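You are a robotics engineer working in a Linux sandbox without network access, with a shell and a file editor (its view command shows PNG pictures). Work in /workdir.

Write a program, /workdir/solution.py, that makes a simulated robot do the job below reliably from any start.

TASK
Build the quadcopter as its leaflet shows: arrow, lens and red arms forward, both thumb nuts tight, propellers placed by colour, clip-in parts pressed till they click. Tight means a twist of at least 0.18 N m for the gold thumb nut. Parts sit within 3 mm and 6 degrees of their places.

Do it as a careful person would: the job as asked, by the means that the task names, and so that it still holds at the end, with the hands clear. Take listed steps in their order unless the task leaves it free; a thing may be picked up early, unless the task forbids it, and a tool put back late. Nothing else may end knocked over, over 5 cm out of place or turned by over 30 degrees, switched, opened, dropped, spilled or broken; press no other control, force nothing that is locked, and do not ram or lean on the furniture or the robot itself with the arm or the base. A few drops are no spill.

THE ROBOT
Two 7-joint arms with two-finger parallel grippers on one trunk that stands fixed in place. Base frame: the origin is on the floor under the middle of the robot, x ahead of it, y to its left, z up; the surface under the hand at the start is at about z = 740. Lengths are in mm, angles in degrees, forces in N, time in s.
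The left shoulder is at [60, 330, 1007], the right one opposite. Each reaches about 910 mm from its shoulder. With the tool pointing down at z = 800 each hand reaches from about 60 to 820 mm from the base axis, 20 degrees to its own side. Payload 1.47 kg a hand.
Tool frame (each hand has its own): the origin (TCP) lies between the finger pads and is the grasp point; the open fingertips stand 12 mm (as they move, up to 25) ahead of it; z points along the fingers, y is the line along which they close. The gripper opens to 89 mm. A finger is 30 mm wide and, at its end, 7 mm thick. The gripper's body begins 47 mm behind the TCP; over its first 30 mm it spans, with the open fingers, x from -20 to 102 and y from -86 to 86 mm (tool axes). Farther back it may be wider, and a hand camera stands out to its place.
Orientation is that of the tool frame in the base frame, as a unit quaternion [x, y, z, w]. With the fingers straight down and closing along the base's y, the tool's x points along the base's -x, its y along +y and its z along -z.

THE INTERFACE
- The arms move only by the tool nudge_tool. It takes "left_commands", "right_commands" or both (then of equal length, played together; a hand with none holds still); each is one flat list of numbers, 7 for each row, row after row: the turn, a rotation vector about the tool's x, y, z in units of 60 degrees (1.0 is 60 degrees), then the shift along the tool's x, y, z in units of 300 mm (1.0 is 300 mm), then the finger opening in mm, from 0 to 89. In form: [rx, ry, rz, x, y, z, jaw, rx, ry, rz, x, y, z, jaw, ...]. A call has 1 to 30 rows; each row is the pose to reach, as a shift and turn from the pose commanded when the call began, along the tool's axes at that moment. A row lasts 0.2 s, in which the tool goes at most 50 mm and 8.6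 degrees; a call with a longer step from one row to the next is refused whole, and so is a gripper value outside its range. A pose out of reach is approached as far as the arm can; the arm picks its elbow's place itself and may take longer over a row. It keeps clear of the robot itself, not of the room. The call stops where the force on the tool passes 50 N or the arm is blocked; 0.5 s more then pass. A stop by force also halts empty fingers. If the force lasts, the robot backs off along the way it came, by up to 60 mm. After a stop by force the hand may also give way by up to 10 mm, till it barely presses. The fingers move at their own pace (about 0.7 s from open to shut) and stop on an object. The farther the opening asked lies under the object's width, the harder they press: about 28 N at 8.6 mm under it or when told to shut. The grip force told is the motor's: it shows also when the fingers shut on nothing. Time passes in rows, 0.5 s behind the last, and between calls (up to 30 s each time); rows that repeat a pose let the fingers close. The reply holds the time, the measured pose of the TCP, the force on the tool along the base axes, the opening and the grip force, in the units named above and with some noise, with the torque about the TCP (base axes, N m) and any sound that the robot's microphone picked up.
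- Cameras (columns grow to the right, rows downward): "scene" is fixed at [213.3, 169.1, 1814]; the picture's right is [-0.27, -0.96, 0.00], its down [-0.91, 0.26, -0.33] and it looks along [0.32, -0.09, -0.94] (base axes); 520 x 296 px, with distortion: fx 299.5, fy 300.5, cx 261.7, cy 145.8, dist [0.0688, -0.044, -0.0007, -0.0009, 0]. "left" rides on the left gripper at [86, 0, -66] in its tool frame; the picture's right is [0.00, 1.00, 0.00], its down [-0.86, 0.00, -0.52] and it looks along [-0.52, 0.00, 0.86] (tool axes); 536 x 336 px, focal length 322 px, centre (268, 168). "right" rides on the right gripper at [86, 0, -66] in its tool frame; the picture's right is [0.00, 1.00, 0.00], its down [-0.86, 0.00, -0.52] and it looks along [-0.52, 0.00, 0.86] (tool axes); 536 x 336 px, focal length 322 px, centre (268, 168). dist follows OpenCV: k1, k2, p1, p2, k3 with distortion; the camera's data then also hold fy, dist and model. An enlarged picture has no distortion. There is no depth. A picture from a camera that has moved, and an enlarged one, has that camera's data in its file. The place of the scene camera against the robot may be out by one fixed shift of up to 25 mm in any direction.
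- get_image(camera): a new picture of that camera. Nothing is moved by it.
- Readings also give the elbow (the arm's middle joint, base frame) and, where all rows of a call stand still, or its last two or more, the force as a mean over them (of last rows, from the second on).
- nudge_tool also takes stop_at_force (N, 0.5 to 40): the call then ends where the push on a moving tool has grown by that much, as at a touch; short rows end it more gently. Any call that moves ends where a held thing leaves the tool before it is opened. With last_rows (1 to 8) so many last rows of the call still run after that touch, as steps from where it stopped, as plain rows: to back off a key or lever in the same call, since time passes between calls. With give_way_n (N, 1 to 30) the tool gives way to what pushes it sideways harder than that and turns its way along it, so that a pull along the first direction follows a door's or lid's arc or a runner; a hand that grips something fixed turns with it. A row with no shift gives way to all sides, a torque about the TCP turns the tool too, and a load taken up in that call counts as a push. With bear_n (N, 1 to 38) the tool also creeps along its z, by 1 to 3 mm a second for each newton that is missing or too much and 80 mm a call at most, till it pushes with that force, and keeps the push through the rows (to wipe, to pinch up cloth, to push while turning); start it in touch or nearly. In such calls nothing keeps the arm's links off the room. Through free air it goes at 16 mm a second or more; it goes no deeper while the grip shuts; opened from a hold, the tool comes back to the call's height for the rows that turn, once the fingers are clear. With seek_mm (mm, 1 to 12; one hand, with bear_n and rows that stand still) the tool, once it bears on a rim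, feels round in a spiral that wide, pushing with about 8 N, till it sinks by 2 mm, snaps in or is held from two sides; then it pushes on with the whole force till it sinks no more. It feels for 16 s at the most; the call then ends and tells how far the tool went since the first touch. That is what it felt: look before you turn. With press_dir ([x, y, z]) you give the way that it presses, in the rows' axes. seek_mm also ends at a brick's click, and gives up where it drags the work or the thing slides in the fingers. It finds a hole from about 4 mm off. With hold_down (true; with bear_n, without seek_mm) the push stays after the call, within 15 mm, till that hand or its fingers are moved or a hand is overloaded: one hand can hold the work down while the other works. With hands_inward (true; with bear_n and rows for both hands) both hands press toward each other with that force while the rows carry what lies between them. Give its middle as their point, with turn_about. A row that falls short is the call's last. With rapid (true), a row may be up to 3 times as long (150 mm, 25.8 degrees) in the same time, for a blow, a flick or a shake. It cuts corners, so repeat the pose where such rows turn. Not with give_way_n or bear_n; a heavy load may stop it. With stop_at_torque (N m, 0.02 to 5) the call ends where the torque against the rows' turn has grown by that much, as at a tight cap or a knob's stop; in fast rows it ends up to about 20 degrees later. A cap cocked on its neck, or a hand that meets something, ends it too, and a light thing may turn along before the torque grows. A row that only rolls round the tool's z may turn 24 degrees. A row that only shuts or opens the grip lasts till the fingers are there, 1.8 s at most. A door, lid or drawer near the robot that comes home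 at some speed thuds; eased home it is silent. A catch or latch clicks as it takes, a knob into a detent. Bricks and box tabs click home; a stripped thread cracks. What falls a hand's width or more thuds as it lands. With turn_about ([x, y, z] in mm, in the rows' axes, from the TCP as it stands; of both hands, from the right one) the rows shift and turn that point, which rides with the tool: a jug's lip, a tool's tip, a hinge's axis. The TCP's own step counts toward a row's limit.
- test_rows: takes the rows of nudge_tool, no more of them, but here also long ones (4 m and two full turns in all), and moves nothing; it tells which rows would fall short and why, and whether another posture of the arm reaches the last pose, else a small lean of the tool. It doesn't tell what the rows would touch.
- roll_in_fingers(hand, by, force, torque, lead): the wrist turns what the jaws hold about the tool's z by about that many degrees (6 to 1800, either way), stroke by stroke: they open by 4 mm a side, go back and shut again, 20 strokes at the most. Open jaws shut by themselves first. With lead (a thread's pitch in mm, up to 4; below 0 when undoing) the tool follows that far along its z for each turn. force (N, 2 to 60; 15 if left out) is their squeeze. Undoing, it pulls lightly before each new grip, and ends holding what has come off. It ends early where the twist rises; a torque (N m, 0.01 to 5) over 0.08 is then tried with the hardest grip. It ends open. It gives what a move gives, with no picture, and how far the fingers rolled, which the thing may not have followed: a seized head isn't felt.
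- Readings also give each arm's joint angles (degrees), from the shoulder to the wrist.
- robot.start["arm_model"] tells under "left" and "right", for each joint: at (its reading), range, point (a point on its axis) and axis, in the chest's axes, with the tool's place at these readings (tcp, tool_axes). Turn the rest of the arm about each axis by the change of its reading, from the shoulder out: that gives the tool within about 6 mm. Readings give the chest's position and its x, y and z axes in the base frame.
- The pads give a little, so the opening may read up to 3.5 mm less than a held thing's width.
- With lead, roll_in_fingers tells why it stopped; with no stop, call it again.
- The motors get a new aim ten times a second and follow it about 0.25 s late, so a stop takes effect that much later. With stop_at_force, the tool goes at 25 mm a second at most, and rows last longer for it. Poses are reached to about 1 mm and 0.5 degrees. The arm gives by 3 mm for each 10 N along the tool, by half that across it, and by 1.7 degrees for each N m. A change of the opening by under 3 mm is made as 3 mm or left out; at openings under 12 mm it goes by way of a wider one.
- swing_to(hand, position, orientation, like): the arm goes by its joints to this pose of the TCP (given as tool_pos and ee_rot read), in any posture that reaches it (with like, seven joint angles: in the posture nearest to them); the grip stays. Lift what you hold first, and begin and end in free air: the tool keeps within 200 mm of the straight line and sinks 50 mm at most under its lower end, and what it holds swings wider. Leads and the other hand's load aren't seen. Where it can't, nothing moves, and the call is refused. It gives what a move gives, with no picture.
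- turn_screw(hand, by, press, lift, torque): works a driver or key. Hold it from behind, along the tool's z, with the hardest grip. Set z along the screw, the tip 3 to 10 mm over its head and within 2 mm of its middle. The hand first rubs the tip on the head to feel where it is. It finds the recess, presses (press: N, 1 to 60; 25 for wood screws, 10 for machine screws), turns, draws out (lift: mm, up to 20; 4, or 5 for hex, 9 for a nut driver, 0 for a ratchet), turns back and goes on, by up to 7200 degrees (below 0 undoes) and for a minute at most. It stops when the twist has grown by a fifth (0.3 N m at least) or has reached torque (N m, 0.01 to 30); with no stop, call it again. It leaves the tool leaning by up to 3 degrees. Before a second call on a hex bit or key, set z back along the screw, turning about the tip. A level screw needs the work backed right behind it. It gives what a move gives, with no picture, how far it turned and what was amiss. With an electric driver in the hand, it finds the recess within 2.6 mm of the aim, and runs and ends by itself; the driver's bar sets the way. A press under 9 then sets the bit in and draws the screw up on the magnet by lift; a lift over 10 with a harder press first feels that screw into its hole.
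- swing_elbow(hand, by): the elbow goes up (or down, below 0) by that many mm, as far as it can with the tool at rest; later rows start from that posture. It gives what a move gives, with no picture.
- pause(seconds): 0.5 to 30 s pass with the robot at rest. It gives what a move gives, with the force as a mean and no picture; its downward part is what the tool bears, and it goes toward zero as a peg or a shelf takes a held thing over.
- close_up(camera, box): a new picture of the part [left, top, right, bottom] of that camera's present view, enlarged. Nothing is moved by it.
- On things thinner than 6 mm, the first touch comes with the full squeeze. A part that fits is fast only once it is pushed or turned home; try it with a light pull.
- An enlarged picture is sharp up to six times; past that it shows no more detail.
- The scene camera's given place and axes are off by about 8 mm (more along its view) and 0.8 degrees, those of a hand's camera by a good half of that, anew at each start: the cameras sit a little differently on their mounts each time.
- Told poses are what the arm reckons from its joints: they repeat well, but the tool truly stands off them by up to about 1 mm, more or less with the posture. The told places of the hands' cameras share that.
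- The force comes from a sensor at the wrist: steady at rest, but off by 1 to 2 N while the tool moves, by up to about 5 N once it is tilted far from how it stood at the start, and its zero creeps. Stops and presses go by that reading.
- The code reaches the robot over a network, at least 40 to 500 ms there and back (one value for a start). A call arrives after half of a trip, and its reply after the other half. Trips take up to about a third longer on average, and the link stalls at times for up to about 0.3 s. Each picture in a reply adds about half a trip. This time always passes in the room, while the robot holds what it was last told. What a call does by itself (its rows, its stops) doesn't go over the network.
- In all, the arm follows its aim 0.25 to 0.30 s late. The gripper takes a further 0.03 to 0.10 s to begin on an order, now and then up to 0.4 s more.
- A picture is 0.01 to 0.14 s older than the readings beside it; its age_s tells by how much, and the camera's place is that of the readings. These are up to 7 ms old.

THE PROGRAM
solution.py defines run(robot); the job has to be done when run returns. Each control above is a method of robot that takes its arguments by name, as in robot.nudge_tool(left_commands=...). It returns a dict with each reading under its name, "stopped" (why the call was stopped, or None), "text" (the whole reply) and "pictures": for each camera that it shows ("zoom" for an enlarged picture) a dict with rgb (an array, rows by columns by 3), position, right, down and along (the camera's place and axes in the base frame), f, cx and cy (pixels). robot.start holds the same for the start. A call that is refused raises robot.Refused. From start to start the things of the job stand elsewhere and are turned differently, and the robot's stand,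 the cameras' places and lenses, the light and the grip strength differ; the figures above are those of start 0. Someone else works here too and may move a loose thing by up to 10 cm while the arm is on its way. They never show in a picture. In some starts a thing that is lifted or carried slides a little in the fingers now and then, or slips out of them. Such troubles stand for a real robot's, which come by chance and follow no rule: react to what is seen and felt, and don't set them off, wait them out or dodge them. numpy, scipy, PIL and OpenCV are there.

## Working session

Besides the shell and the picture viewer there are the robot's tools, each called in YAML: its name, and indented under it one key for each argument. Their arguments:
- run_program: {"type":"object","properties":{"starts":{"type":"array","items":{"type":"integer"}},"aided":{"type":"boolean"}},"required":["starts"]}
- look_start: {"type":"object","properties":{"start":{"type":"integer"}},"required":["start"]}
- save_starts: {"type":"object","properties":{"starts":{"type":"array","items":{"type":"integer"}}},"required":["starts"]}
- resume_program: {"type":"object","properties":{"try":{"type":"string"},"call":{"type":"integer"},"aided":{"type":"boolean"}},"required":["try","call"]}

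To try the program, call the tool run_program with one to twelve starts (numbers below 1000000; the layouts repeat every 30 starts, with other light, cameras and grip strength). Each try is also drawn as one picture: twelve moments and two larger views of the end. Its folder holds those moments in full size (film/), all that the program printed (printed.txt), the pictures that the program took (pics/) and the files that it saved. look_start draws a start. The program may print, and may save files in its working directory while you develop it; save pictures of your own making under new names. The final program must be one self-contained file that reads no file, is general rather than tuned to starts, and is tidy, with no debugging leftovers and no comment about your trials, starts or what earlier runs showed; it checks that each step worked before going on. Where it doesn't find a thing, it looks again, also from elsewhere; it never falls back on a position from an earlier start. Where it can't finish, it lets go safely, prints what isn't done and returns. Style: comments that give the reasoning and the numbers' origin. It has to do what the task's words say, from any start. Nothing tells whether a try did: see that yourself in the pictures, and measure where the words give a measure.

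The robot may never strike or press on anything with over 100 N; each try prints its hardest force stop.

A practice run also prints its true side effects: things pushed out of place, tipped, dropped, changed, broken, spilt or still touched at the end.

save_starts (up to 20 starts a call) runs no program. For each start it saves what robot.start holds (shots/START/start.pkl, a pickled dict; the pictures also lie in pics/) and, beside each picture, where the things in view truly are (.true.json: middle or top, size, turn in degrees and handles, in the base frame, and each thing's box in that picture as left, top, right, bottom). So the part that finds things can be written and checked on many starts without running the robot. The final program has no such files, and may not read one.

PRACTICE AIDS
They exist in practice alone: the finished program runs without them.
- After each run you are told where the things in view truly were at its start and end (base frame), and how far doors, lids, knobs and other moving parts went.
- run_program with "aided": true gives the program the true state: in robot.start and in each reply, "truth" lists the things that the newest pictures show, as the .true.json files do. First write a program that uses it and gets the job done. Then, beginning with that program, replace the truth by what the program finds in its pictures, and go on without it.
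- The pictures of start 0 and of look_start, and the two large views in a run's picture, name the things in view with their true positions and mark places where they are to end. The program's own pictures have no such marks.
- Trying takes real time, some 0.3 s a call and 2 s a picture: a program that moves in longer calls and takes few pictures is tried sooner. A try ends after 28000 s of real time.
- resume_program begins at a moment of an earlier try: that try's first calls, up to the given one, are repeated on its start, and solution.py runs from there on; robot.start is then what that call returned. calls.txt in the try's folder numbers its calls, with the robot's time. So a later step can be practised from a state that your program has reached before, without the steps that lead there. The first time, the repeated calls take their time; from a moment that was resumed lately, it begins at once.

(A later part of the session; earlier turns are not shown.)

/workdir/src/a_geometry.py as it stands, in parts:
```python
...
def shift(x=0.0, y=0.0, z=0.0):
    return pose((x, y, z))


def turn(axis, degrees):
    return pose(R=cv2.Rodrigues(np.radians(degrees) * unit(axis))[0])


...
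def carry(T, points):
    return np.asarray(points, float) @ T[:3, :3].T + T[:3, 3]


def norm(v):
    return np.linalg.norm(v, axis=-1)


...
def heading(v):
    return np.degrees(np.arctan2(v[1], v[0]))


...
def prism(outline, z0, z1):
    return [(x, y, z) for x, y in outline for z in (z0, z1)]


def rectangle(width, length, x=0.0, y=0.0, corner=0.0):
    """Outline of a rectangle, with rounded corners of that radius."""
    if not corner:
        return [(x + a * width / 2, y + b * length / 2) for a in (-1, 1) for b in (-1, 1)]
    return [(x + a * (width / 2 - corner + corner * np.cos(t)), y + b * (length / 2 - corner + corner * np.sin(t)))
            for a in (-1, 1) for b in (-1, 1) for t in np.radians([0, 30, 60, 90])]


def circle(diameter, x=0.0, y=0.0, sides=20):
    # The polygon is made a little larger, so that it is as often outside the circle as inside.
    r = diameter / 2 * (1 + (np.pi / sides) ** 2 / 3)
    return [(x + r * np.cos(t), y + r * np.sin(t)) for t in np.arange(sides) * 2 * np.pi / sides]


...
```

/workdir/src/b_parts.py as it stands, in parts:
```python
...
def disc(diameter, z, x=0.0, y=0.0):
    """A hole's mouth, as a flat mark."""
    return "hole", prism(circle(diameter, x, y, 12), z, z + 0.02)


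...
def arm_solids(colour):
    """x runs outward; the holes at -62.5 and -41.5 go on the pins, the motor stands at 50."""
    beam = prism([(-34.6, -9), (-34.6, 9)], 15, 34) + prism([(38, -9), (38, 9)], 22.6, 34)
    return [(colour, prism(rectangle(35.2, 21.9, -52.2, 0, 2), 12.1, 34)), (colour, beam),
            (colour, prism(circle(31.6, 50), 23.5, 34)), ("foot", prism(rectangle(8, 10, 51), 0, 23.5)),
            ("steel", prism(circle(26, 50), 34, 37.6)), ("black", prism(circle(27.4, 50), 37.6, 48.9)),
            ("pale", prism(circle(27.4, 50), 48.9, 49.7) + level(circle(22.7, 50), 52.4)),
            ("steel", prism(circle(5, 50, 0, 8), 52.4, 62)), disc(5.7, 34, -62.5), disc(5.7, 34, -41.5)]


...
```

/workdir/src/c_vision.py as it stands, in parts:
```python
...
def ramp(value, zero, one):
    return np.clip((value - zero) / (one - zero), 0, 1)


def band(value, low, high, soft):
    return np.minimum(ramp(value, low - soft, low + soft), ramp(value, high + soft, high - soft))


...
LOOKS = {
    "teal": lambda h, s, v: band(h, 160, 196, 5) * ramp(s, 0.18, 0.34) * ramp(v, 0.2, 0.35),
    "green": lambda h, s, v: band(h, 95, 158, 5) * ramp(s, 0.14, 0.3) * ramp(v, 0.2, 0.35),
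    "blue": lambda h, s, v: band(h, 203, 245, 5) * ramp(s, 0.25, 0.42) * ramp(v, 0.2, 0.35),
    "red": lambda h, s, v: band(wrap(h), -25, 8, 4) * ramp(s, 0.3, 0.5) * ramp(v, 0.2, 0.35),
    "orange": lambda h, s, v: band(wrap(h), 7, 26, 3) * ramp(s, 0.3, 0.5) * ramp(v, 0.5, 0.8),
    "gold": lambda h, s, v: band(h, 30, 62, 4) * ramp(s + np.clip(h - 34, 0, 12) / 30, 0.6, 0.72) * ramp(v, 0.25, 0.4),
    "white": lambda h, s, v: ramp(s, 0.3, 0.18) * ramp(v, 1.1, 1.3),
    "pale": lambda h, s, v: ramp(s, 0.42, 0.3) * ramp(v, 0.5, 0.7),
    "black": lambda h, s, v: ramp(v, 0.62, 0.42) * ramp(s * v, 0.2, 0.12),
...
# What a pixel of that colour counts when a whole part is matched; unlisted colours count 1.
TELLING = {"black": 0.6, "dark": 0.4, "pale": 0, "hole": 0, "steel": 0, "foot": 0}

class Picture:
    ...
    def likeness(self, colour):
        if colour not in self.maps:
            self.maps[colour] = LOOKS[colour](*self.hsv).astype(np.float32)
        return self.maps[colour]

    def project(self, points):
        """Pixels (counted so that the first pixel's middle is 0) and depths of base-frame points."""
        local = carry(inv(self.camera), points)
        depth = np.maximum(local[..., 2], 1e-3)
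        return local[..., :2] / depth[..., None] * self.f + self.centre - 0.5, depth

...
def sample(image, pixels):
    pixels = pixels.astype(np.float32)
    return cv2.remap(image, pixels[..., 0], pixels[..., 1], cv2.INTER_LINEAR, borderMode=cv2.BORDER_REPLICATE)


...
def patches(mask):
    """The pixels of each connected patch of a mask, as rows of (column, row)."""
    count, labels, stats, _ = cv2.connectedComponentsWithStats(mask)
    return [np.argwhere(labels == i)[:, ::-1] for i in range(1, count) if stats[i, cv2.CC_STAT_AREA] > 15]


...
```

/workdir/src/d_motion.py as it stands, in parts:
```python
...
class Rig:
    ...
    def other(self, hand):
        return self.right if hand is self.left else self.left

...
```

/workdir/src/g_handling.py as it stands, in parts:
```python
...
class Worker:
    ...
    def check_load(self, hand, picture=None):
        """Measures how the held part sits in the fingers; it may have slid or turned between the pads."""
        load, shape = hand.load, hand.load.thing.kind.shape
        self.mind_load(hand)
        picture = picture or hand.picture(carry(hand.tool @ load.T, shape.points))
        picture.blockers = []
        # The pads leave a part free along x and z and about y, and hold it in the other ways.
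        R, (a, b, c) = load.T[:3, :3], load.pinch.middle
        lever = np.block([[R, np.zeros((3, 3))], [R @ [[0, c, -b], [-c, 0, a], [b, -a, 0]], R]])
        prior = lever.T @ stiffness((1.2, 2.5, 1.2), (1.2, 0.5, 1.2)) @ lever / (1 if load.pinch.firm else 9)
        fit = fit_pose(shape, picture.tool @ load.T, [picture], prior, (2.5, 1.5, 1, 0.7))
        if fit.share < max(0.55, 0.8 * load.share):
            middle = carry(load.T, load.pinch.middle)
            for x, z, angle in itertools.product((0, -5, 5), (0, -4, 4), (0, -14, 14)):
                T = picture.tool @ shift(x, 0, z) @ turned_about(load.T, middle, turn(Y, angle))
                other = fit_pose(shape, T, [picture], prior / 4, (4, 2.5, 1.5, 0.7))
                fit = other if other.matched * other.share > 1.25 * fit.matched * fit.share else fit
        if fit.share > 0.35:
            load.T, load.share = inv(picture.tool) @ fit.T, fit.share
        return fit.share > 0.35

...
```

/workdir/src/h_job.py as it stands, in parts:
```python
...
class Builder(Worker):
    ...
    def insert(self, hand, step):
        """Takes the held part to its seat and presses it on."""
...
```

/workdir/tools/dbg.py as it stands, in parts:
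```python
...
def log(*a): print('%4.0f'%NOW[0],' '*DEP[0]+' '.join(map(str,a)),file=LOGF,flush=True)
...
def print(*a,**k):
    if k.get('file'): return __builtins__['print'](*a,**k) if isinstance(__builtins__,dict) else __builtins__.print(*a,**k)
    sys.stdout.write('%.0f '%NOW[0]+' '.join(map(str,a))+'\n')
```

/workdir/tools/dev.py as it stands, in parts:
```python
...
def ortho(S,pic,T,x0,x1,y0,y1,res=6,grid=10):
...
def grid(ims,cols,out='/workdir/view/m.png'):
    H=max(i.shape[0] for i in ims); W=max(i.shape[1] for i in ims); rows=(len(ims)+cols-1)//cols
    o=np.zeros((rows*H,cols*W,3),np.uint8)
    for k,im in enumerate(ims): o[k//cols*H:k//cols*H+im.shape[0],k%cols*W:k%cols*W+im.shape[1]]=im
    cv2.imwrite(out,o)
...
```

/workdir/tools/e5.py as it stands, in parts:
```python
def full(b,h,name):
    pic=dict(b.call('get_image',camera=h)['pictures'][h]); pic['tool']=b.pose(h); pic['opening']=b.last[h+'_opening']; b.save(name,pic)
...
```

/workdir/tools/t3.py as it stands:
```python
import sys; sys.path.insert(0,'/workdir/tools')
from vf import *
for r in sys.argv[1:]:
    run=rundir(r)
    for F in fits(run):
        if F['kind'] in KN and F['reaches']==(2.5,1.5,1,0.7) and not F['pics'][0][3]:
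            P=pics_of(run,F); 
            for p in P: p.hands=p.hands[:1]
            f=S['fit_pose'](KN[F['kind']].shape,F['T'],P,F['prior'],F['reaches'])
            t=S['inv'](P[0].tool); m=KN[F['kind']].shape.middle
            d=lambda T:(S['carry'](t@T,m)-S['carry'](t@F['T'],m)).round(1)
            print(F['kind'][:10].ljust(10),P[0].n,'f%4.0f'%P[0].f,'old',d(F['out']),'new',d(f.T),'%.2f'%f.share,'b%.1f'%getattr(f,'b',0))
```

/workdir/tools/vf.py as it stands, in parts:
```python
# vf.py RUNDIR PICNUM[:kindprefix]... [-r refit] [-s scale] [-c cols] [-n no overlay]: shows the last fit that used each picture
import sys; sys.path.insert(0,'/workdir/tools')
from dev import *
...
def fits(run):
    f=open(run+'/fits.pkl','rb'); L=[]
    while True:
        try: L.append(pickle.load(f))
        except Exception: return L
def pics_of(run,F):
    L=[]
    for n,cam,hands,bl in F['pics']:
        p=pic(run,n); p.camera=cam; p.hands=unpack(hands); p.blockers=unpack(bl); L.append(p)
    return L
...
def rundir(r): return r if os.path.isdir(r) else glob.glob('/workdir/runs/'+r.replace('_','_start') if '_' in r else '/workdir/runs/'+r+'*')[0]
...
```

run_program:
  starts: [69,60,62,67]

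```text
start 69: the program ran to its end; ended at 1266 s after 678 calls; force stops 0; side effects: none; picture: runs/017_start69/film.png
truly, at the start (base frame, mm): quadcopter hub plate middle [642.0, 201.0, 764.0], turned 157.0 degrees; red motor arm middle [400.0, 494.0, 766.0], turned 24.0 degrees; red motor arm middle [624.0, 430.0, 779.0], turned 90.0 degrees; white motor arm middle [568.0, 430.0, 779.0], turned 90.0 degrees; white motor arm middle [680.0, 430.0, 779.0], turned 90.0 degrees; top plate middle [762.0, 430.0, 763.0], turned 0.0 degrees; orange push-on propeller middle [507.0, -175.0, 761.0], turned 0.0 degrees; green push-on propeller middle [594.0, -119.0, 755.0], turned -180.0 degrees; orange push-on propeller middle [657.0, -175.0, 761.0], turned 0.0 degrees; green push-on propeller middle [557.0, -175.0, 761.0], turned 0.0 degrees; flight controller middle [405.0, -227.0, 748.0], turned -35.0 degrees; gold thumb nut middle [712.0, -177.0, 759.0], turned 90.0 degrees; gold thumb nut middle [736.0, -337.0, 751.0], turned 15.0 degrees; clip-in battery middle [665.0, -333.0, 753.0], turned 141.0 degrees; nose camera middle [382.0, 20.0, 755.0], turned 130.0 degrees; gps mast middle [664.0, 32.0, 762.0], turned 163.0 degrees
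truly, at the end (base frame, mm): quadcopter hub plate middle [377.0, 19.0, 764.0], turned 56.0 degrees; red motor arm middle [361.0, 113.0, 771.0], turned 101.0 degrees; red motor arm middle [284.0, -2.0, 771.0], turned -167.0 degrees; white motor arm middle [398.0, -79.0, 771.0], turned -78.0 degrees; white motor arm middle [475.0, 38.0, 771.0], turned 13.0 degrees; top plate middle [379.0, 17.0, 780.0], turned -125.0 degrees; orange push-on propeller middle [352.0, 165.0, 799.0], turned -80.0 degrees; green push-on propeller middle [526.0, 50.0, 799.0], turned -167.0 degrees; orange push-on propeller middle [408.0, -130.0, 799.0], turned -80.0 degrees; green push-on propeller middle [233.0, -14.0, 799.0], turned 13.0 degrees; gold thumb nut middle [333.0, 49.0, 787.0], turned 137.0 degrees; gold thumb nut middle [425.0, -14.0, 787.0], turned -47.0 degrees; clip-in battery middle [379.0, 17.0, 790.0], turned 55.0 degrees; nose camera middle [301.0, 71.0, 766.0], turned 55.0 degrees; gps mast middle [451.0, -32.0, 794.0], turned -18.0 degrees; spares box right front ear middle [386.0, -684.0, 741.0], turned to -0.0 degrees (shut 90.0, open 0.0)
truly, parts that move: spares box right front ear turns from 90 (shut) to 0 (open) degrees: -0 at the start, -0 to -0 on the way, -0 at the end
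835 Trouble: the thumb nut didn't come tight.
1266 The quadcopter is built.

start 60: the program ran to its end; ended at 1810 s after 823 calls; force stops 0; side effects: none; picture: runs/017_start60/film.png
truly, at the start (base frame, mm): quadcopter hub plate middle [592.0, 53.0, 764.0], turned 106.0 degrees; red motor arm middle [417.0, 415.0, 771.0], turned 73.0 degrees; red motor arm middle [570.0, 424.0, 779.0], turned 90.0 degrees; white motor arm middle [511.0, 453.0, 779.0], turned 101.0 degrees; white motor arm middle [626.0, 424.0, 779.0], turned 90.0 degrees; top plate middle [759.0, 428.0, 761.0], turned 69.0 degrees; orange push-on propeller middle [508.0, -224.0, 756.0], turned 172.0 degrees; green push-on propeller middle [615.0, -264.0, 761.0], turned -8.0 degrees; orange push-on propeller middle [665.0, -271.0, 761.0], turned -8.0 degrees; green push-on propeller middle [566.0, -258.0, 761.0], turned -8.0 degrees; flight controller middle [408.0, -247.0, 748.0], turned 96.0 degrees; gold thumb nut middle [722.0, -263.0, 759.0], turned 96.0 degrees; gold thumb nut middle [751.0, -425.0, 751.0], turned 124.0 degrees; clip-in battery middle [830.0, -233.0, 760.0], turned -92.0 degrees; nose camera middle [748.0, -17.0, 755.0], turned -136.0 degrees; gps mast middle [581.0, -90.0, 762.0], turned 146.0 degrees
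truly, at the end (base frame, mm): quadcopter hub plate middle [374.0, 3.0, 764.0], turned 58.0 degrees; red motor arm middle [281.0, -20.0, 771.0], turned -167.0 degrees; red motor arm middle [353.0, 96.0, 771.0], turned 104.0 degrees; white motor arm middle [400.0, -93.0, 771.0], turned -75.0 degrees; white motor arm middle [472.0, 23.0, 771.0], turned 13.0 degrees; top plate middle [376.0, 2.0, 780.0], turned 58.0 degrees; green push-on propeller middle [523.0, 34.0, 799.0], turned 12.0 degrees; orange push-on propeller middle [413.0, -143.0, 799.0], turned -76.0 degrees; gold thumb nut middle [329.0, 32.0, 787.0], turned 146.0 degrees; gold thumb nut middle [423.0, -28.0, 787.0], turned 15.0 degrees; clip-in battery middle [376.0, 2.0, 789.0], turned -122.0 degrees; nose camera middle [295.0, 52.0, 766.0], turned 58.0 degrees; gps mast middle [450.0, -45.0, 794.0], turned 96.0 degrees; spares box right front ear middle [386.0, -734.0, 741.0], turned to -0.0 degrees (shut 90.0, open 0.0); blue speed controller middle [497.0, -600.0, 748.0], turned -6.0 degrees; spares box inner wall middle [502.0, -680.0, 741.0], turned to -0.0 degrees (shut 90.0, open 0.0)
truly, parts that move: spares box right front ear turns from 90 (shut) to 0 (open) degrees: -0 at the start, -0 to -0 on the way, -0 at the end; spares box inner wall turns from 90 (shut) to 0 (open) degrees: -0 at the start, -0 to -0 on the way, -0 at the end
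390 Trouble: something is in the way of the rear right arm.
463 Trouble: something is in the way of the rear right arm.
888 Trouble: the thumb nut slipped out of the fingers.
936 Trouble: the fingers didn't close on the thumb nut as they should.
986 Trouble: the thumb nut can't be handed over.
1809 The quadcopter is built.

start 62: the program ran to its end; ended at 1617 s after 893 calls; force stops 0; side effects: quad prop front left is still touched; picture: runs/017_start62/film.png
truly, at the start (base frame, mm): quadcopter hub plate middle [475.0, -100.0, 764.0], turned 176.0 degrees; red motor arm middle [654.0, 271.0, 779.0], turned 88.0 degrees; white motor arm middle [622.0, 313.0, 770.0], turned 93.0 degrees; white motor arm middle [710.0, 269.0, 779.0], turned 88.0 degrees; top plate middle [821.0, 298.0, 763.0], turned 105.0 degrees; orange push-on propeller middle [442.0, -326.0, 748.0], turned -42.0 degrees; green push-on propeller middle [601.0, -238.0, 748.0], turned -173.0 degrees; orange push-on propeller middle [667.0, -355.0, 761.0], turned -2.0 degrees; green push-on propeller middle [567.0, -351.0, 761.0], turned -2.0 degrees; flight controller middle [480.0, -427.0, 753.0], turned 82.0 degrees; gold thumb nut middle [715.0, -331.0, 759.0], turned 22.0 degrees; gold thumb nut middle [714.0, -440.0, 759.0], turned 163.0 degrees; clip-in battery middle [743.0, -248.0, 758.0], turned -51.0 degrees; nose camera middle [769.0, -57.0, 755.0], turned -177.0 degrees; gps mast middle [732.0, -536.0, 762.0], turned 41.0 degrees; propeller board middle [657.0, -354.0, 754.0], turned -92.0 degrees
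truly, at the end (base frame, mm): quadcopter hub plate middle [377.0, -22.0, 764.0], turned 74.0 degrees; red motor arm middle [331.0, 63.0, 771.0], turned 119.0 degrees; red motor arm middle [293.0, -70.0, 771.0], turned -152.0 degrees; white motor arm middle [464.0, 26.0, 771.0], turned 31.0 degrees; white motor arm middle [427.0, -108.0, 771.0], turned -60.0 degrees; top plate middle [379.0, -23.0, 780.0], turned 74.0 degrees; orange push-on propeller middle [306.0, 108.0, 799.0], turned -60.0 degrees; green push-on propeller middle [310.0, 566.0, 969.0], turned 17.0 degrees; orange push-on propeller middle [453.0, -153.0, 799.0], turned 119.0 degrees; green push-on propeller middle [247.0, -94.0, 799.0], turned -152.0 degrees; gold thumb nut middle [325.0, -8.0, 787.0], turned -61.0 degrees; gold thumb nut middle [433.0, -38.0, 787.0], turned 71.0 degrees; clip-in battery middle [379.0, -23.0, 789.0], turned -105.0 degrees; nose camera middle [288.0, 3.0, 766.0], turned 74.0 degrees; gps mast middle [463.0, -47.0, 794.0], turned 29.0 degrees; blue speed controller middle [547.0, -750.0, 748.0], turned -6.0 degrees
1324 Trouble: the green propeller slipped out of the fingers.
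1379 Trouble: no green propeller is in sight.
1438 Trouble: no green propeller is in sight.
1499 Trouble: no green propeller is in sight.
1554 Trouble: no green propeller is in sight.
1614 Trouble: no green propeller is in sight.
1617 Not done: rear right propeller.

start 67: the program ran to its end; ended at 682 s after 410 calls; force stops 0; side effects: none; picture: runs/017_start67/film.png
truly, at the start (base frame, mm): quadcopter hub plate middle [537.0, -11.0, 764.0], turned 88.0 degrees; red motor arm middle [459.0, 187.0, 766.0], turned -105.0 degrees; red motor arm middle [682.0, 337.0, 779.0], turned 93.0 degrees; white motor arm middle [626.0, 335.0, 779.0], turned 93.0 degrees; white motor arm middle [738.0, 340.0, 779.0], turned 93.0 degrees; top plate middle [904.0, 347.0, 757.0], turned -73.0 degrees; orange push-on propeller middle [460.0, -167.0, 749.0], turned 87.0 degrees; green push-on propeller middle [607.0, -275.0, 761.0], turned 0.0 degrees; orange push-on propeller middle [657.0, -275.0, 761.0], turned 0.0 degrees; green push-on propeller middle [578.0, -139.0, 747.0], turned 83.0 degrees; flight controller middle [894.0, -315.0, 748.0], turned 97.0 degrees; gold thumb nut middle [712.0, -277.0, 759.0], turned 90.0 degrees; gold thumb nut middle [712.0, -335.0, 759.0], turned 90.0 degrees; clip-in battery middle [717.0, -189.0, 761.0], turned 63.0 degrees; nose camera middle [745.0, 51.0, 755.0], turned -108.0 degrees; gps mast middle [786.0, -436.0, 762.0], turned -1.0 degrees
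truly, at the end (base frame, mm): quadcopter hub plate middle [377.0, 42.0, 764.0], turned 60.0 degrees; red motor arm middle [353.0, 136.0, 771.0], turned 105.0 degrees; red motor arm middle [284.0, 15.0, 771.0], turned -165.0 degrees; white motor arm middle [404.0, -54.0, 771.0], turned -75.0 degrees; white motor arm middle [474.0, 66.0, 771.0], turned 15.0 degrees; top plate middle [904.0, 347.0, 757.0], turned -73.0 degrees; orange push-on propeller middle [460.0, -167.0, 749.0], turned 87.0 degrees; green push-on propeller middle [607.0, -275.0, 761.0], turned 0.0 degrees; orange push-on propeller middle [657.0, -275.0, 761.0], turned 0.0 degrees; green push-on propeller middle [578.0, -139.0, 747.0], turned 83.0 degrees; flight controller middle [379.0, 41.0, 759.0], turned 60.0 degrees; gold thumb nut middle [712.0, -277.0, 759.0], turned 90.0 degrees; gold thumb nut middle [712.0, -335.0, 759.0], turned 90.0 degrees; clip-in battery middle [717.0, -189.0, 761.0], turned 63.0 degrees; nose camera middle [745.0, 51.0, 755.0], turned -108.0 degrees; gps mast middle [786.0, -436.0, 762.0], turned -1.0 degrees
160 Trouble: the flight controller has shifted in the fingers.
210 Trouble: the fingers didn't close on the flight controller as they should.
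484 Trouble: the fingers can't get at the top plate.
524 Trouble: the fingers can't get at the top plate.
562 Trouble: the fingers can't get at the top plate.
601 Trouble: the fingers can't get at the top plate.
637 Trouble: the fingers can't get at the top plate.
676 Trouble: the fingers can't get at the top plate.
682 Not done: top plate, front thumb nut, rear thumb nut, battery, GPS mast, nose camera, front right propeller, rear left propeller, front left propeller, rear right propeller.
```

```bash
cd /workdir && cat > tools/lg.sh <<'EOF'
#!/bin/bash
# lg.sh RUN_START from to [width]: log lines between two robot times
d=$(ls -d /workdir/runs/${1/_/_start}); awk -v a=$2 -v b=$3 '$1+0>=a && $1+0<=b' $d/log.txt | sed 's/  */ /g; s/\[ /[/g; s/ \]/]/g' | cut -c1-${4:-200}
EOF
chmod +x tools/lg.sh; tools/lg.sh 017_69 715 905; echo; tools/lg.sh 017_60 360 392; tools/lg.sh 017_60 455 464; tools/lg.sh 017_60 510 530
```

```text
 739 #356 roll_in_fingers fingers rolled: 1090.0 | strokes: 7 F [-0.3 -0.6 0.2] open 38.8
 739 ROLL d[-1.8 0.6 -2.2] r[0.6 0.8 -169.7] [0.1, -0.05, 0.0] None [0.1 -0.7 -0.3] 1090.0
 799 #357 roll_in_fingers fingers rolled: 900.0 | strokes: 6 F [-0.2 -0.6 0.2] open 39.1
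 799 ROLL d[-2.6 1.4 -0.2] r[0.4 1.3 -169.3] [0.11, -0.03, 0.0] None [0.1 -0.6 -0.4] 1990.0
 825 #358 roll_in_fingers fingers rolled: 140.0 | strokes: 3 | stopped: it turns too hard, or the strokes slip, at about 0.24 N m F [0. -0.5 0.1] open 38.4
 825 ROLL d[-3.3 1.8 0.3] r[0.1 -1.1 150.3] [0.09, 0.0, 0.0] it turns too hard, or the strokes slip, at about 0.24 N m [0.1 -0.4 0.2] 2130.0
 831 #364 swing_to REFUSED it found no way there; nothing moved
 835 TROUBLE the thumb nut didn't come tight in tighten 
 835 empty_hands() #366
 835 look_again() #366
 856 fit quad [78, 75] 0.51/1583 d[-0.8 0.3 2.] r[0.2 0.3 -1.1]
 856 fit orange propeller [78, 79] 0.90/592 d[-0.1 -0.2 0.5] r[-0.1 -0.2 0.]
 856 fit orange propeller [77, 80, 78] 0.81/791 d[-0.4 0.4 -1.3] r[1. 0.6 0.4]
 856 fit green propeller [78, 77, 79] 0.91/838 d[-0.3 0.2 1.4] r[0.2 1.2 -0.4]
 856 fit green propeller [78, 79, 77] 0.89/852 d[-0.3 -0.1 0.3] r[1.3 -0.8 0.2]
 856 fit battery [80, 78] 0.41/177 d[0.2 0.2 0.7] r[0.3 -0.1 -0.5]
 856 fit nose camera [79, 78] 0.84/230 d[-0.3 0.8 2.8] r[-0.4 -0.9 -0.7]
 856 fit GPS mast [77, 78] 0.94/363 d[1.5 0.5 -0.] r[-0. -0.1 0.]
 856 stock [75, 76, 77, 78, 79, 80] orange propeller [505. -174. 761.]0.92; orange propeller [655. -174. 758.]0.75; green propeller [593. -118. 754.]0.88; green propeller [555. -174. 762.]0.89; GPS ma
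 856 mount(rear thumb nut) #380
 856 fit quad [81] 0.00/0 d[0. 0. 0.] r[0. 0. 0.]
 864 fit quad [82, 83] 0.58/2187 d[0.1 0.7 0.5] r[-0.2 -0.2 -0.7]
 864 fit thumb nut [82, 83] 0.77/163 d[0.2 -0.2 -0.] r[0.2 0.4 0.]
 864 tighten(thumb nut@[425.5 -11.6 777.1] y-33 t0) #385
 864 steadying(right, thumb nut@[425.5 -11.6 777.1] y-33 t0) -> ([425.3 -11.7 815.3] y41 t180, Pick(left w18 mid[16. 0. 27.] lean15 inpart15 roll-100 spare8 cost-3.6)) 
 871 fit red arm [84] 0.72/178 d[-0.8 1.4 -0.2] r[-1. 0.2 2.3]
 871 fit red arm [84] 0.21/55 d[-0.2 0.2 0.3] r[-0. -0.1 -0.2]
 876 fit thumb nut [85] 0.75/80 d[0.5 -0.5 0.] r[0. 0.1 0.]
 890 #395 roll_in_fingers fingers rolled: 10.0 | strokes: 2 | stopped: the twist at the wrist rose to the torque asked for F [0. -0.6 0.2] open 39.1
 890 ROLL d[0.8 0.8 0.4] r[-0.1 0.3 20.4] [0.1, 0.0, 0.01] the twist at the wrist rose to the torque asked for [0.4 0.5 0.7] 2140.0
 897 #401 swing_to REFUSED it found no way there; nothing moved
 902 mount(battery) #403
 902 locate(battery@[661.4 -332.1 742.9] y136 t3, right) #403

 360 fit quad [54] 0.76/1219 d[0.1 0.2 -0.7] r[0. -0. 0.]
 360 fit white arm [54] 0.80/295 d[0.1 0.2 0.6] r[0.2 2.1 -0.]
 360 mount(rear right arm) #191
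 360 locate(white arm@[625.7 426.9 746.4] y90 t1, left) #191
 368 fit white arm [55, 56] 0.86/628 d[0.3 0. 0.7] r[1.3 0.1 0.2]
 368 take(Pick(left w18 mid[-16. 0. 27.] lean0 inpart0 roll82 spare8 cost0.9), [2]) #195
 372 fit white arm [57] 0.88/343 d[1.4 0.3 0.9] r[0.1 -0.5 -0.1]
 372 fit white arm [55, 56, 57] 0.85/948 d[0.2 0.1 -0.4] r[-0.2 -0.2 -0.1]
 383 fit white arm [58] 0.46/103 d[1.4 -0. 0.8] r[-0.1 -0.7 0.]
 383 insert(left, rear right arm) #203
 388 fit white arm [59] 0.70/136 d[0.1 0. 0.9] r[0. -0.2 0.1]
 388 fit quad [59] 0.88/386 d[-0.3 -0.6 -0.8] r[0.2 -0.2 -0.1]
 390 TROUBLE something is in the way of the rear right arm in insert 
 390 empty_hands() #207
 392 put_down(left, [331. 278.3 739.3] y-60 t0) #208
 460 fit white arm [70] 0.65/124 d[0.1 0.1 0.3] r[0.2 -0.4 0.1]
 460 fit quad [70] 0.79/293 d[1.1 -1.2 -0.4] r[0.1 -0. -0.1]
 463 TROUBLE something is in the way of the rear right arm in insert 
 463 empty_hands() #244
 514 fit white arm [77, 78] 0.87/720 d[2.7 -0.3 -5.1] r[0.1 -5.1 0.5]
 514 take(Pick(left w18 mid[-16. 0. 27.] lean5 inpart0 roll-55 spare8 cost0.5), [2]) #269
 520 fit white arm [79] 0.90/354 d[1.1 0.2 1.] r[-0.2 -0.3 0.]
 520 fit white arm [77, 78, 79] 0.85/1033 d[0.2 0.1 0.2] r[-0.1 -0. 0.]
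 528 fit white arm [80] 0.57/126 d[1.7 0. 0.8] r[0.2 -1. -0.]
 528 insert(left, rear right arm) #277
```

```bash
cd /workdir && export OMP_NUM_THREADS=1; tools/lg.sh 017_60 528 545; sed -n '204,208p;242,245p' runs/017_start60/calls.txt; python3 tools/vf.py 017_60 58 59:white 59:quad 70:quad -s 1.2
```

```text
 528 fit white arm [80] 0.57/126 d[1.7 0. 0.8] r[0.2 -1. -0.]
 528 insert(left, rear right arm) #277
 534 fit white arm [81] 0.67/150 d[-1.1 -0. -1.1] r[-0.1 1.4 0.]
 534 fit quad [81] 0.82/623 d[0.7 -1. -0.6] r[0.1 -0.1 -0.]
 544 PUSH 21.9:0 0.8:1 0.6:3 0.5:5 0.3:10 [-1.5 2.1 9.8]
204 385.9 s swing_to
205 387.6 s nudge_tool
206 388.0 s get_image
207 390.4 s nudge_tool
208 392.1 s nudge_tool
242 460.1 s nudge_tool
243 460.6 s get_image
244 463.0 s nudge_tool
245 464.6 s nudge_tool
```

View /workdir/view/m.png

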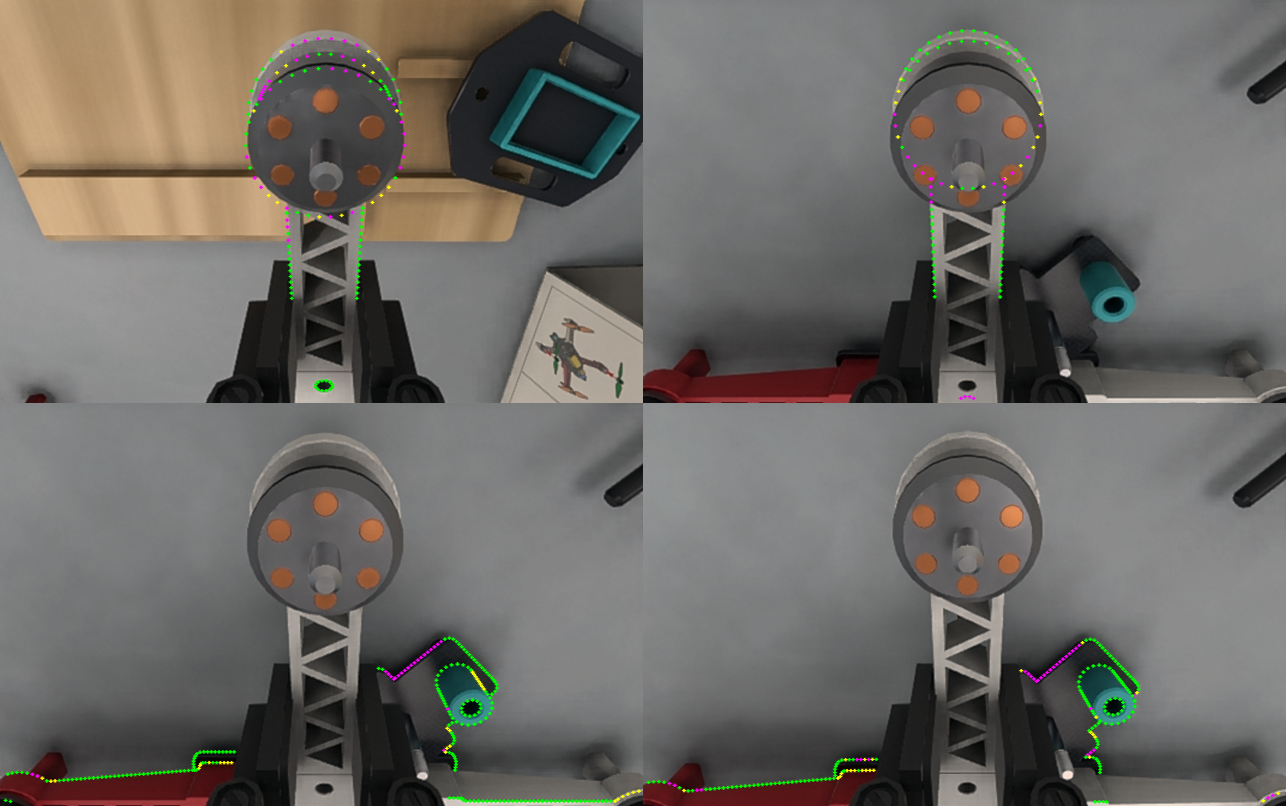

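```bash
cd /workdir && cat > tools/t6.py <<'EOF'
import sys; sys.path.insert(0,'/workdir/tools')
from vf import *
globals().update(S)
ims=[]
for r in ('017_69','017_62'):
  run=rundir(r)
  for F in [F for F in fits(run) if 'arm' in F['kind'] and len(F['pics'])==3][:4]:
    P=pics_of(run,F); out=[]
    for p in P:
        m=(p.likeness('orange')+LOOKS['wood'](*p.hsv)*0)
        xs=np.arange(-14,14,.1); G=np.stack(np.meshgrid(xs+50,xs)+(np.full((len(xs),)*2,52.4),),-1)
        px=p.project(carry(F['out'],G))[0]; h,s,v=[sample(c,px) for c in p.hsv]
        mask=((s>.4)&(h<35)&(h>8)&(norm(G[...,:2]-(50,0))<11.5)).astype(np.uint8)
        q=[(a.mean(0)*.1-14,2*np.sqrt(len(a)/np.pi)*.1,np.median(h[a[:,1],a[:,0]]),np.median(s[a[:,1],a[:,0]]),np.median(v[a[:,1],a[:,0]])) for a in patches(mask) if len(a)>300]
        if len(q)==6:
            c=np.mean([a[0] for a in q],0); out.append('c%s r%.2f d%.2f a%.0f hsv%s'%(c.round(1),np.mean([norm(a[0]-c) for a in q]),np.mean([a[1] for a in q]),np.mean([(heading(a[0]-c)+30)%60-30 for a in q]),np.mean([a[2:] for a in q],0).round(2)))
        if len(ims)<6: ims.append(ortho(S,p,F['out']@shift(50,0,52.4),-25,25,-25,25,9,5))
    print(F['kind'],out)
grid(ims,3)
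EOF
export OMP_NUM_THREADS=1; python3 tools/t6.py
```

```text
red arm ['c[-0.2 -0.3] r8.78 d3.64 a0 hsv[22.75  0.56  1.68]']
red arm ['c[-0.3  0. ] r8.98 d3.51 a-0 hsv[23.28  0.53  1.91]', 'c[ 0. -0.] r8.83 d4.13 a0 hsv[22.06  0.62  0.98]']
white arm ['c[ 0. -0.] r8.92 d3.60 a-0 hsv[22.62  0.54  1.78]', 'c[0.4 0. ] r8.79 d4.12 a-0 hsv[22.04  0.62  1.04]']
white arm ['c[0.4 0.1] r8.64 d3.08 a-1 hsv[24.97  0.49  1.99]', 'c[0.5 2.2] r8.34 d3.73 a0 hsv[22.03  0.61  1.19]']
red arm ['c[-0.3 -0.4] r8.92 d3.63 a-0 hsv[20.47  0.52  0.86]', 'c[ 0.2 -0.1] r8.84 d3.92 a-0 hsv[21.26  0.6   0.96]']
red arm ['c[-0.  -0.2] r8.91 d3.56 a1 hsv[21.53  0.57  1.38]']
white arm ['c[-0.1 -0.2] r8.89 d3.49 a1 hsv[21.61  0.56  1.49]', 'c[0.3 0.1] r8.74 d4.13 a0 hsv[22.49  0.65  0.69]']
white arm ['c[-0.4 -0.9] r9.20 d3.51 a-6 hsv[22.3   0.51  0.75]']
```

View /workdir/view/m.png

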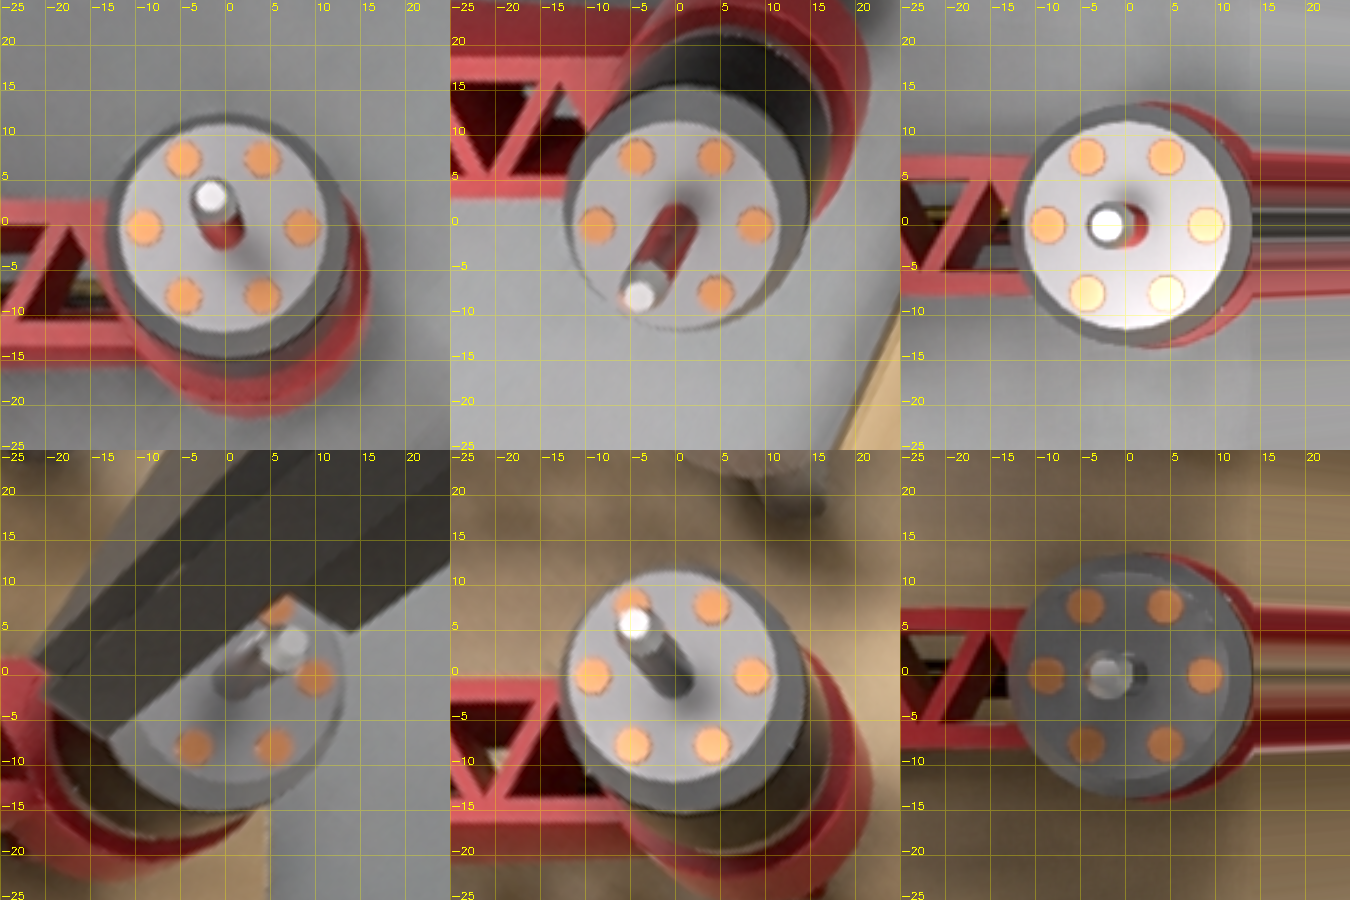

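```bash
cd /workdir && python3 - <<'EOF'
f='src/b_parts.py'; t=open(f).read()
t=t.replace('''    return [(colour, prism(rectangle(35.2''','''    dots = [("copper", carry(shift(50) @ turn(Z, a), prism(circle(3.9, 8.85, 0, 10), 52.4, 52.42))) for a in range(0, 360, 60)]
    return [(colour, prism(rectangle(35.2''').replace("disc(5.7, 34, -62.5), disc(5.7, 34, -41.5)]","disc(5.7, 34, -62.5), disc(5.7, 34, -41.5)] + dots")
open(f,'w').write(t)
f='src/c_vision.py'; t=open(f).read()
t=t.replace('''    "gold": lambda''','''    "copper": lambda h, s, v: band(h, 12, 55, 5) * ramp(s, 0.2, 0.35) * ramp(v, 0.25, 0.4),
    "gold": lambda''',1).replace("ramp(s, 0.42, 0.3) * ramp(v, 0.5, 0.7)","ramp(s, 0.42, 0.3) * ramp(v, 0.3, 0.55)").replace('"pale": 0, "hole": 0, "steel"','"pale": 0, "copper": 0, "hole": 0, "steel"')
open(f,'w').write(t)
f='src/g_handling.py'; t=open(f).read()
t=t.replace("fit = other if other.matched * other.share > 1.25 * fit.matched * fit.share else fit","fit = other if other.merit > 1.15 * fit.merit else fit")
open(f,'w').write(t)
EOF
export OMP_NUM_THREADS=1; python3 tools/t3.py 017_60 | grep arm;  tools/lg.sh 017_60 850 1130 170 | grep -v "stock\|^[0-9 ]*fit .*\[[0-9]*, [0-9]*.*r\[" 
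```

```text
red arm    40 f 322 old [ 0.2  0.1 -0.1] new [-0.1  0.1  0.2] 0.84 b0.0
red arm    41 f 322 old [-0.1 -0.   0.2] new [-0.2 -0.   0.4] 0.82 b0.0
red arm    46 f 445 old [0.3 0.2 0.1] new [-0.1  0.4  0.2] 0.91 b0.0
red arm    47 f 322 old [-0.1 -0.2  0.1] new [-0.3 -0.2 -0. ] 0.90 b0.0
white arm  52 f 322 old [ 0.4  0.1 -0.5] new [0.  0.1 0.1] 0.76 b0.0
white arm  53 f 322 old [ 0.2 -0.1  0.3] new [-0.2 -0.1  0.2] 0.85 b0.0
white arm  58 f 322 old [ 1.  -0.  -0.8] new [0.8 0.  0.1] 0.83 b0.0
white arm  59 f 322 old [ 0.1  0.  -0.8] new [ 0.1  0.  -0.7] 0.52 b0.0
white arm  69 f 322 old [1.  0.  0.6] new [1.1 0.  0.6] 0.46 b0.0
white arm  70 f 322 old [-0.1 -0.  -0.4] new [-0.1 -0.  -0.5] 0.46 b0.0
white arm  80 f 322 old [ 1.2  0.1 -0.8] new [0.7 0.1 0.2] 0.83 b0.0
white arm  81 f 322 old [-0.3 -0.   1.1] new [-0.4  0.   0.9] 0.93 b0.0
 856 #374 roll_in_fingers fingers rolled: 281.0 | strokes: 4 | stopped: the twist at the wrist rose to the torque asked for F [0.1 0.1 0.2] open 36.8
 856 ROLL d[2.5 -1.6 0.2] r[-0.2 0.2 79.] [0.0, 0.0, 0.01] the twist at the wrist rose to the torque asked for [-0.3 -2.2 0.3] 2231.0
 868 mount(rear thumb nut) #380
 868 locate(thumb nut@[749.8 -423.8 759.2] y180 t179, right) #380
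 874 recognise thumb nut ('0.18/16', '[766.9 -423.7 752.5] y20 t87')
 874 relay -> None 
 874 handover -> Pick(right w16 mid[0. 0. 5.5] lean1 inpart180 roll6 spare8 cost2.2) 
 874 take(Pick(right w16 mid[0. 0. 5.5] lean1 inpart180 roll6 spare8 cost2.2), [2]) #384
 879 fit thumb nut [99] 0.92/97 d[-0.2 0. 0.4] r[-0.5 0.2 0.]
 888 #391 nudge_tool stopped in row 3 (right hand): the held thing left the tool; the commanded pose is now the measured one F [-0.1 0.1 0.3] open 0.0
 888 TROUBLE the thumb nut slipped out of the fingers in take 
 888 empty_hands() #391
 888 look_again() #391
 914 fit quad [103] 0.52/772 d[-0.4 2.3 0.5] r[-0.2 0.1 -0.8]
 914 fit nose camera [102] 0.92/122 d[-0.2 0.3 -0.2] r[0.6 0.4 0.3]
 914 mount(rear thumb nut) #405
 914 locate(thumb nut@[668.6 -482.1 759.7] y-179 t179, right) #405
 923 recognise thumb nut ('0.15/14', '[686. -483.1 752.] y16 t87')
 923 relay -> None 
 923 handover -> Pick(right w16 mid[0. 0. 5.5] lean0 inpart180 roll0 spare8 cost2.1) 
 923 take(Pick(right w16 mid[0. 0. 5.5] lean0 inpart180 roll0 spare8 cost2.1), [2]) #409
 927 fit thumb nut [108] 0.92/98 d[-0.4 2.5 -1.7] r[0.1 -0.8 -0.1]
 936 TROUBLE the fingers didn't close on the thumb nut as they should in take 
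 936 empty_hands() #416
 938 look_again() #417
 964 fit quad [112] 0.53/1012 d[0.1 1.6 -0.5] r[-0.2 -0.1 -0.7]
 964 fit thumb nut [114] 1.00/105 d[-0.5 -2.3 -0.3] r[0.8 -0.4 -0.]
 964 fit nose camera [111] 0.91/120 d[0.2 0.4 -0.1] r[1. 0.1 0.7]
 964 mount(rear thumb nut) #431
 964 locate(thumb nut@[666.7 -482.6 754.9] y-179 t180, right) #431
 971 recognise thumb nut ('0.16/13', '[685.4 -484.3 752.2] y9 t89')
 971 relay -> None 
 971 handover -> Pick(right w16 mid[0. 0. 5.5] lean1 inpart180 roll-30 spare8 cost2.2) 
 971 take(Pick(right w16 mid[0. 0. 5.5] lean1 inpart180 roll-30 spare8 cost2.2), [2]) #435
 977 fit thumb nut [117] 0.92/100 d[-0.4 1.1 -0.5] r[-0.5 -0.2 -0.]
 986 fit thumb nut [118] 0.72/44 d[-0.1 -0.4 -0.5] r[-0.8 -0.6 -0.3]
 986 hand_over(right, rear thumb nut) #443
 986 meeting -> None 
 986 TROUBLE the thumb nut can't be handed over in hand_over 
 986 empty_hands() #443
 986 put_down(right, [410. -240. 761.] y-120 t180) #443
 998 look_again() #448
1027 fit quad [122] 0.53/902 d[-0.3 -0.1 -0.3] r[-0.3 -0.1 -0.2]
1027 fit nose camera [121] 0.96/125 d[-0.9 0.3 -0.2] r[0.9 1.8 -0.3]
1027 mount(rear thumb nut) #463
1027 locate(thumb nut@[410.1 -239.7 761.7] y-120 t180, right) #463
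1035 recognise thumb nut ('0.82/164', '[410. -239.8 761.8] y-179 t179')
1035 relay -> None 
1035 handover -> Pick(right w16 mid[0. 0. 5.5] lean1 inpart180 roll1 spare8 cost1.9) 1.6s
1035 take(Pick(right w16 mid[0. 0. 5.5] lean1 inpart180 roll1 spare8 cost1.9), [2]) #467
1042 fit thumb nut [127] 0.94/102 d[0. 0. 0.3] r[-0.1 0.1 0.]
1051 fit thumb nut [128] 0.89/56 d[0.5 0.4 0.7] r[0.1 0.2 -0.1]
1051 hand_over(right, rear thumb nut) #475
1051 meeting -> (, [540. 0. 1000.] y-0 t90) 
1051 #476 swing_to REFUSED it found no way there; nothing moved
1058 fit thumb nut [129] 0.98/62 d[0. 0.1 0.2] r[0.6 -0.1 -0.1]
1066 fit thumb nut [130] 0.78/80 d[0.9 -0.7 -1.] r[0.3 0.6 -0.1]
1081 fit thumb nut [131] 0.71/54 d[0.1 -0. -0.9] r[0.1 -0. -0.]
1081 insert(left, rear thumb nut) #490
1086 fit thumb nut [132] 0.94/71 d[0.4 0.3 0.1] r[0.4 -0.9 -0.]
1086 fit quad [132] 0.60/683 d[1. -1.7 1.] r[-0.2 -0.3 0.2]
```

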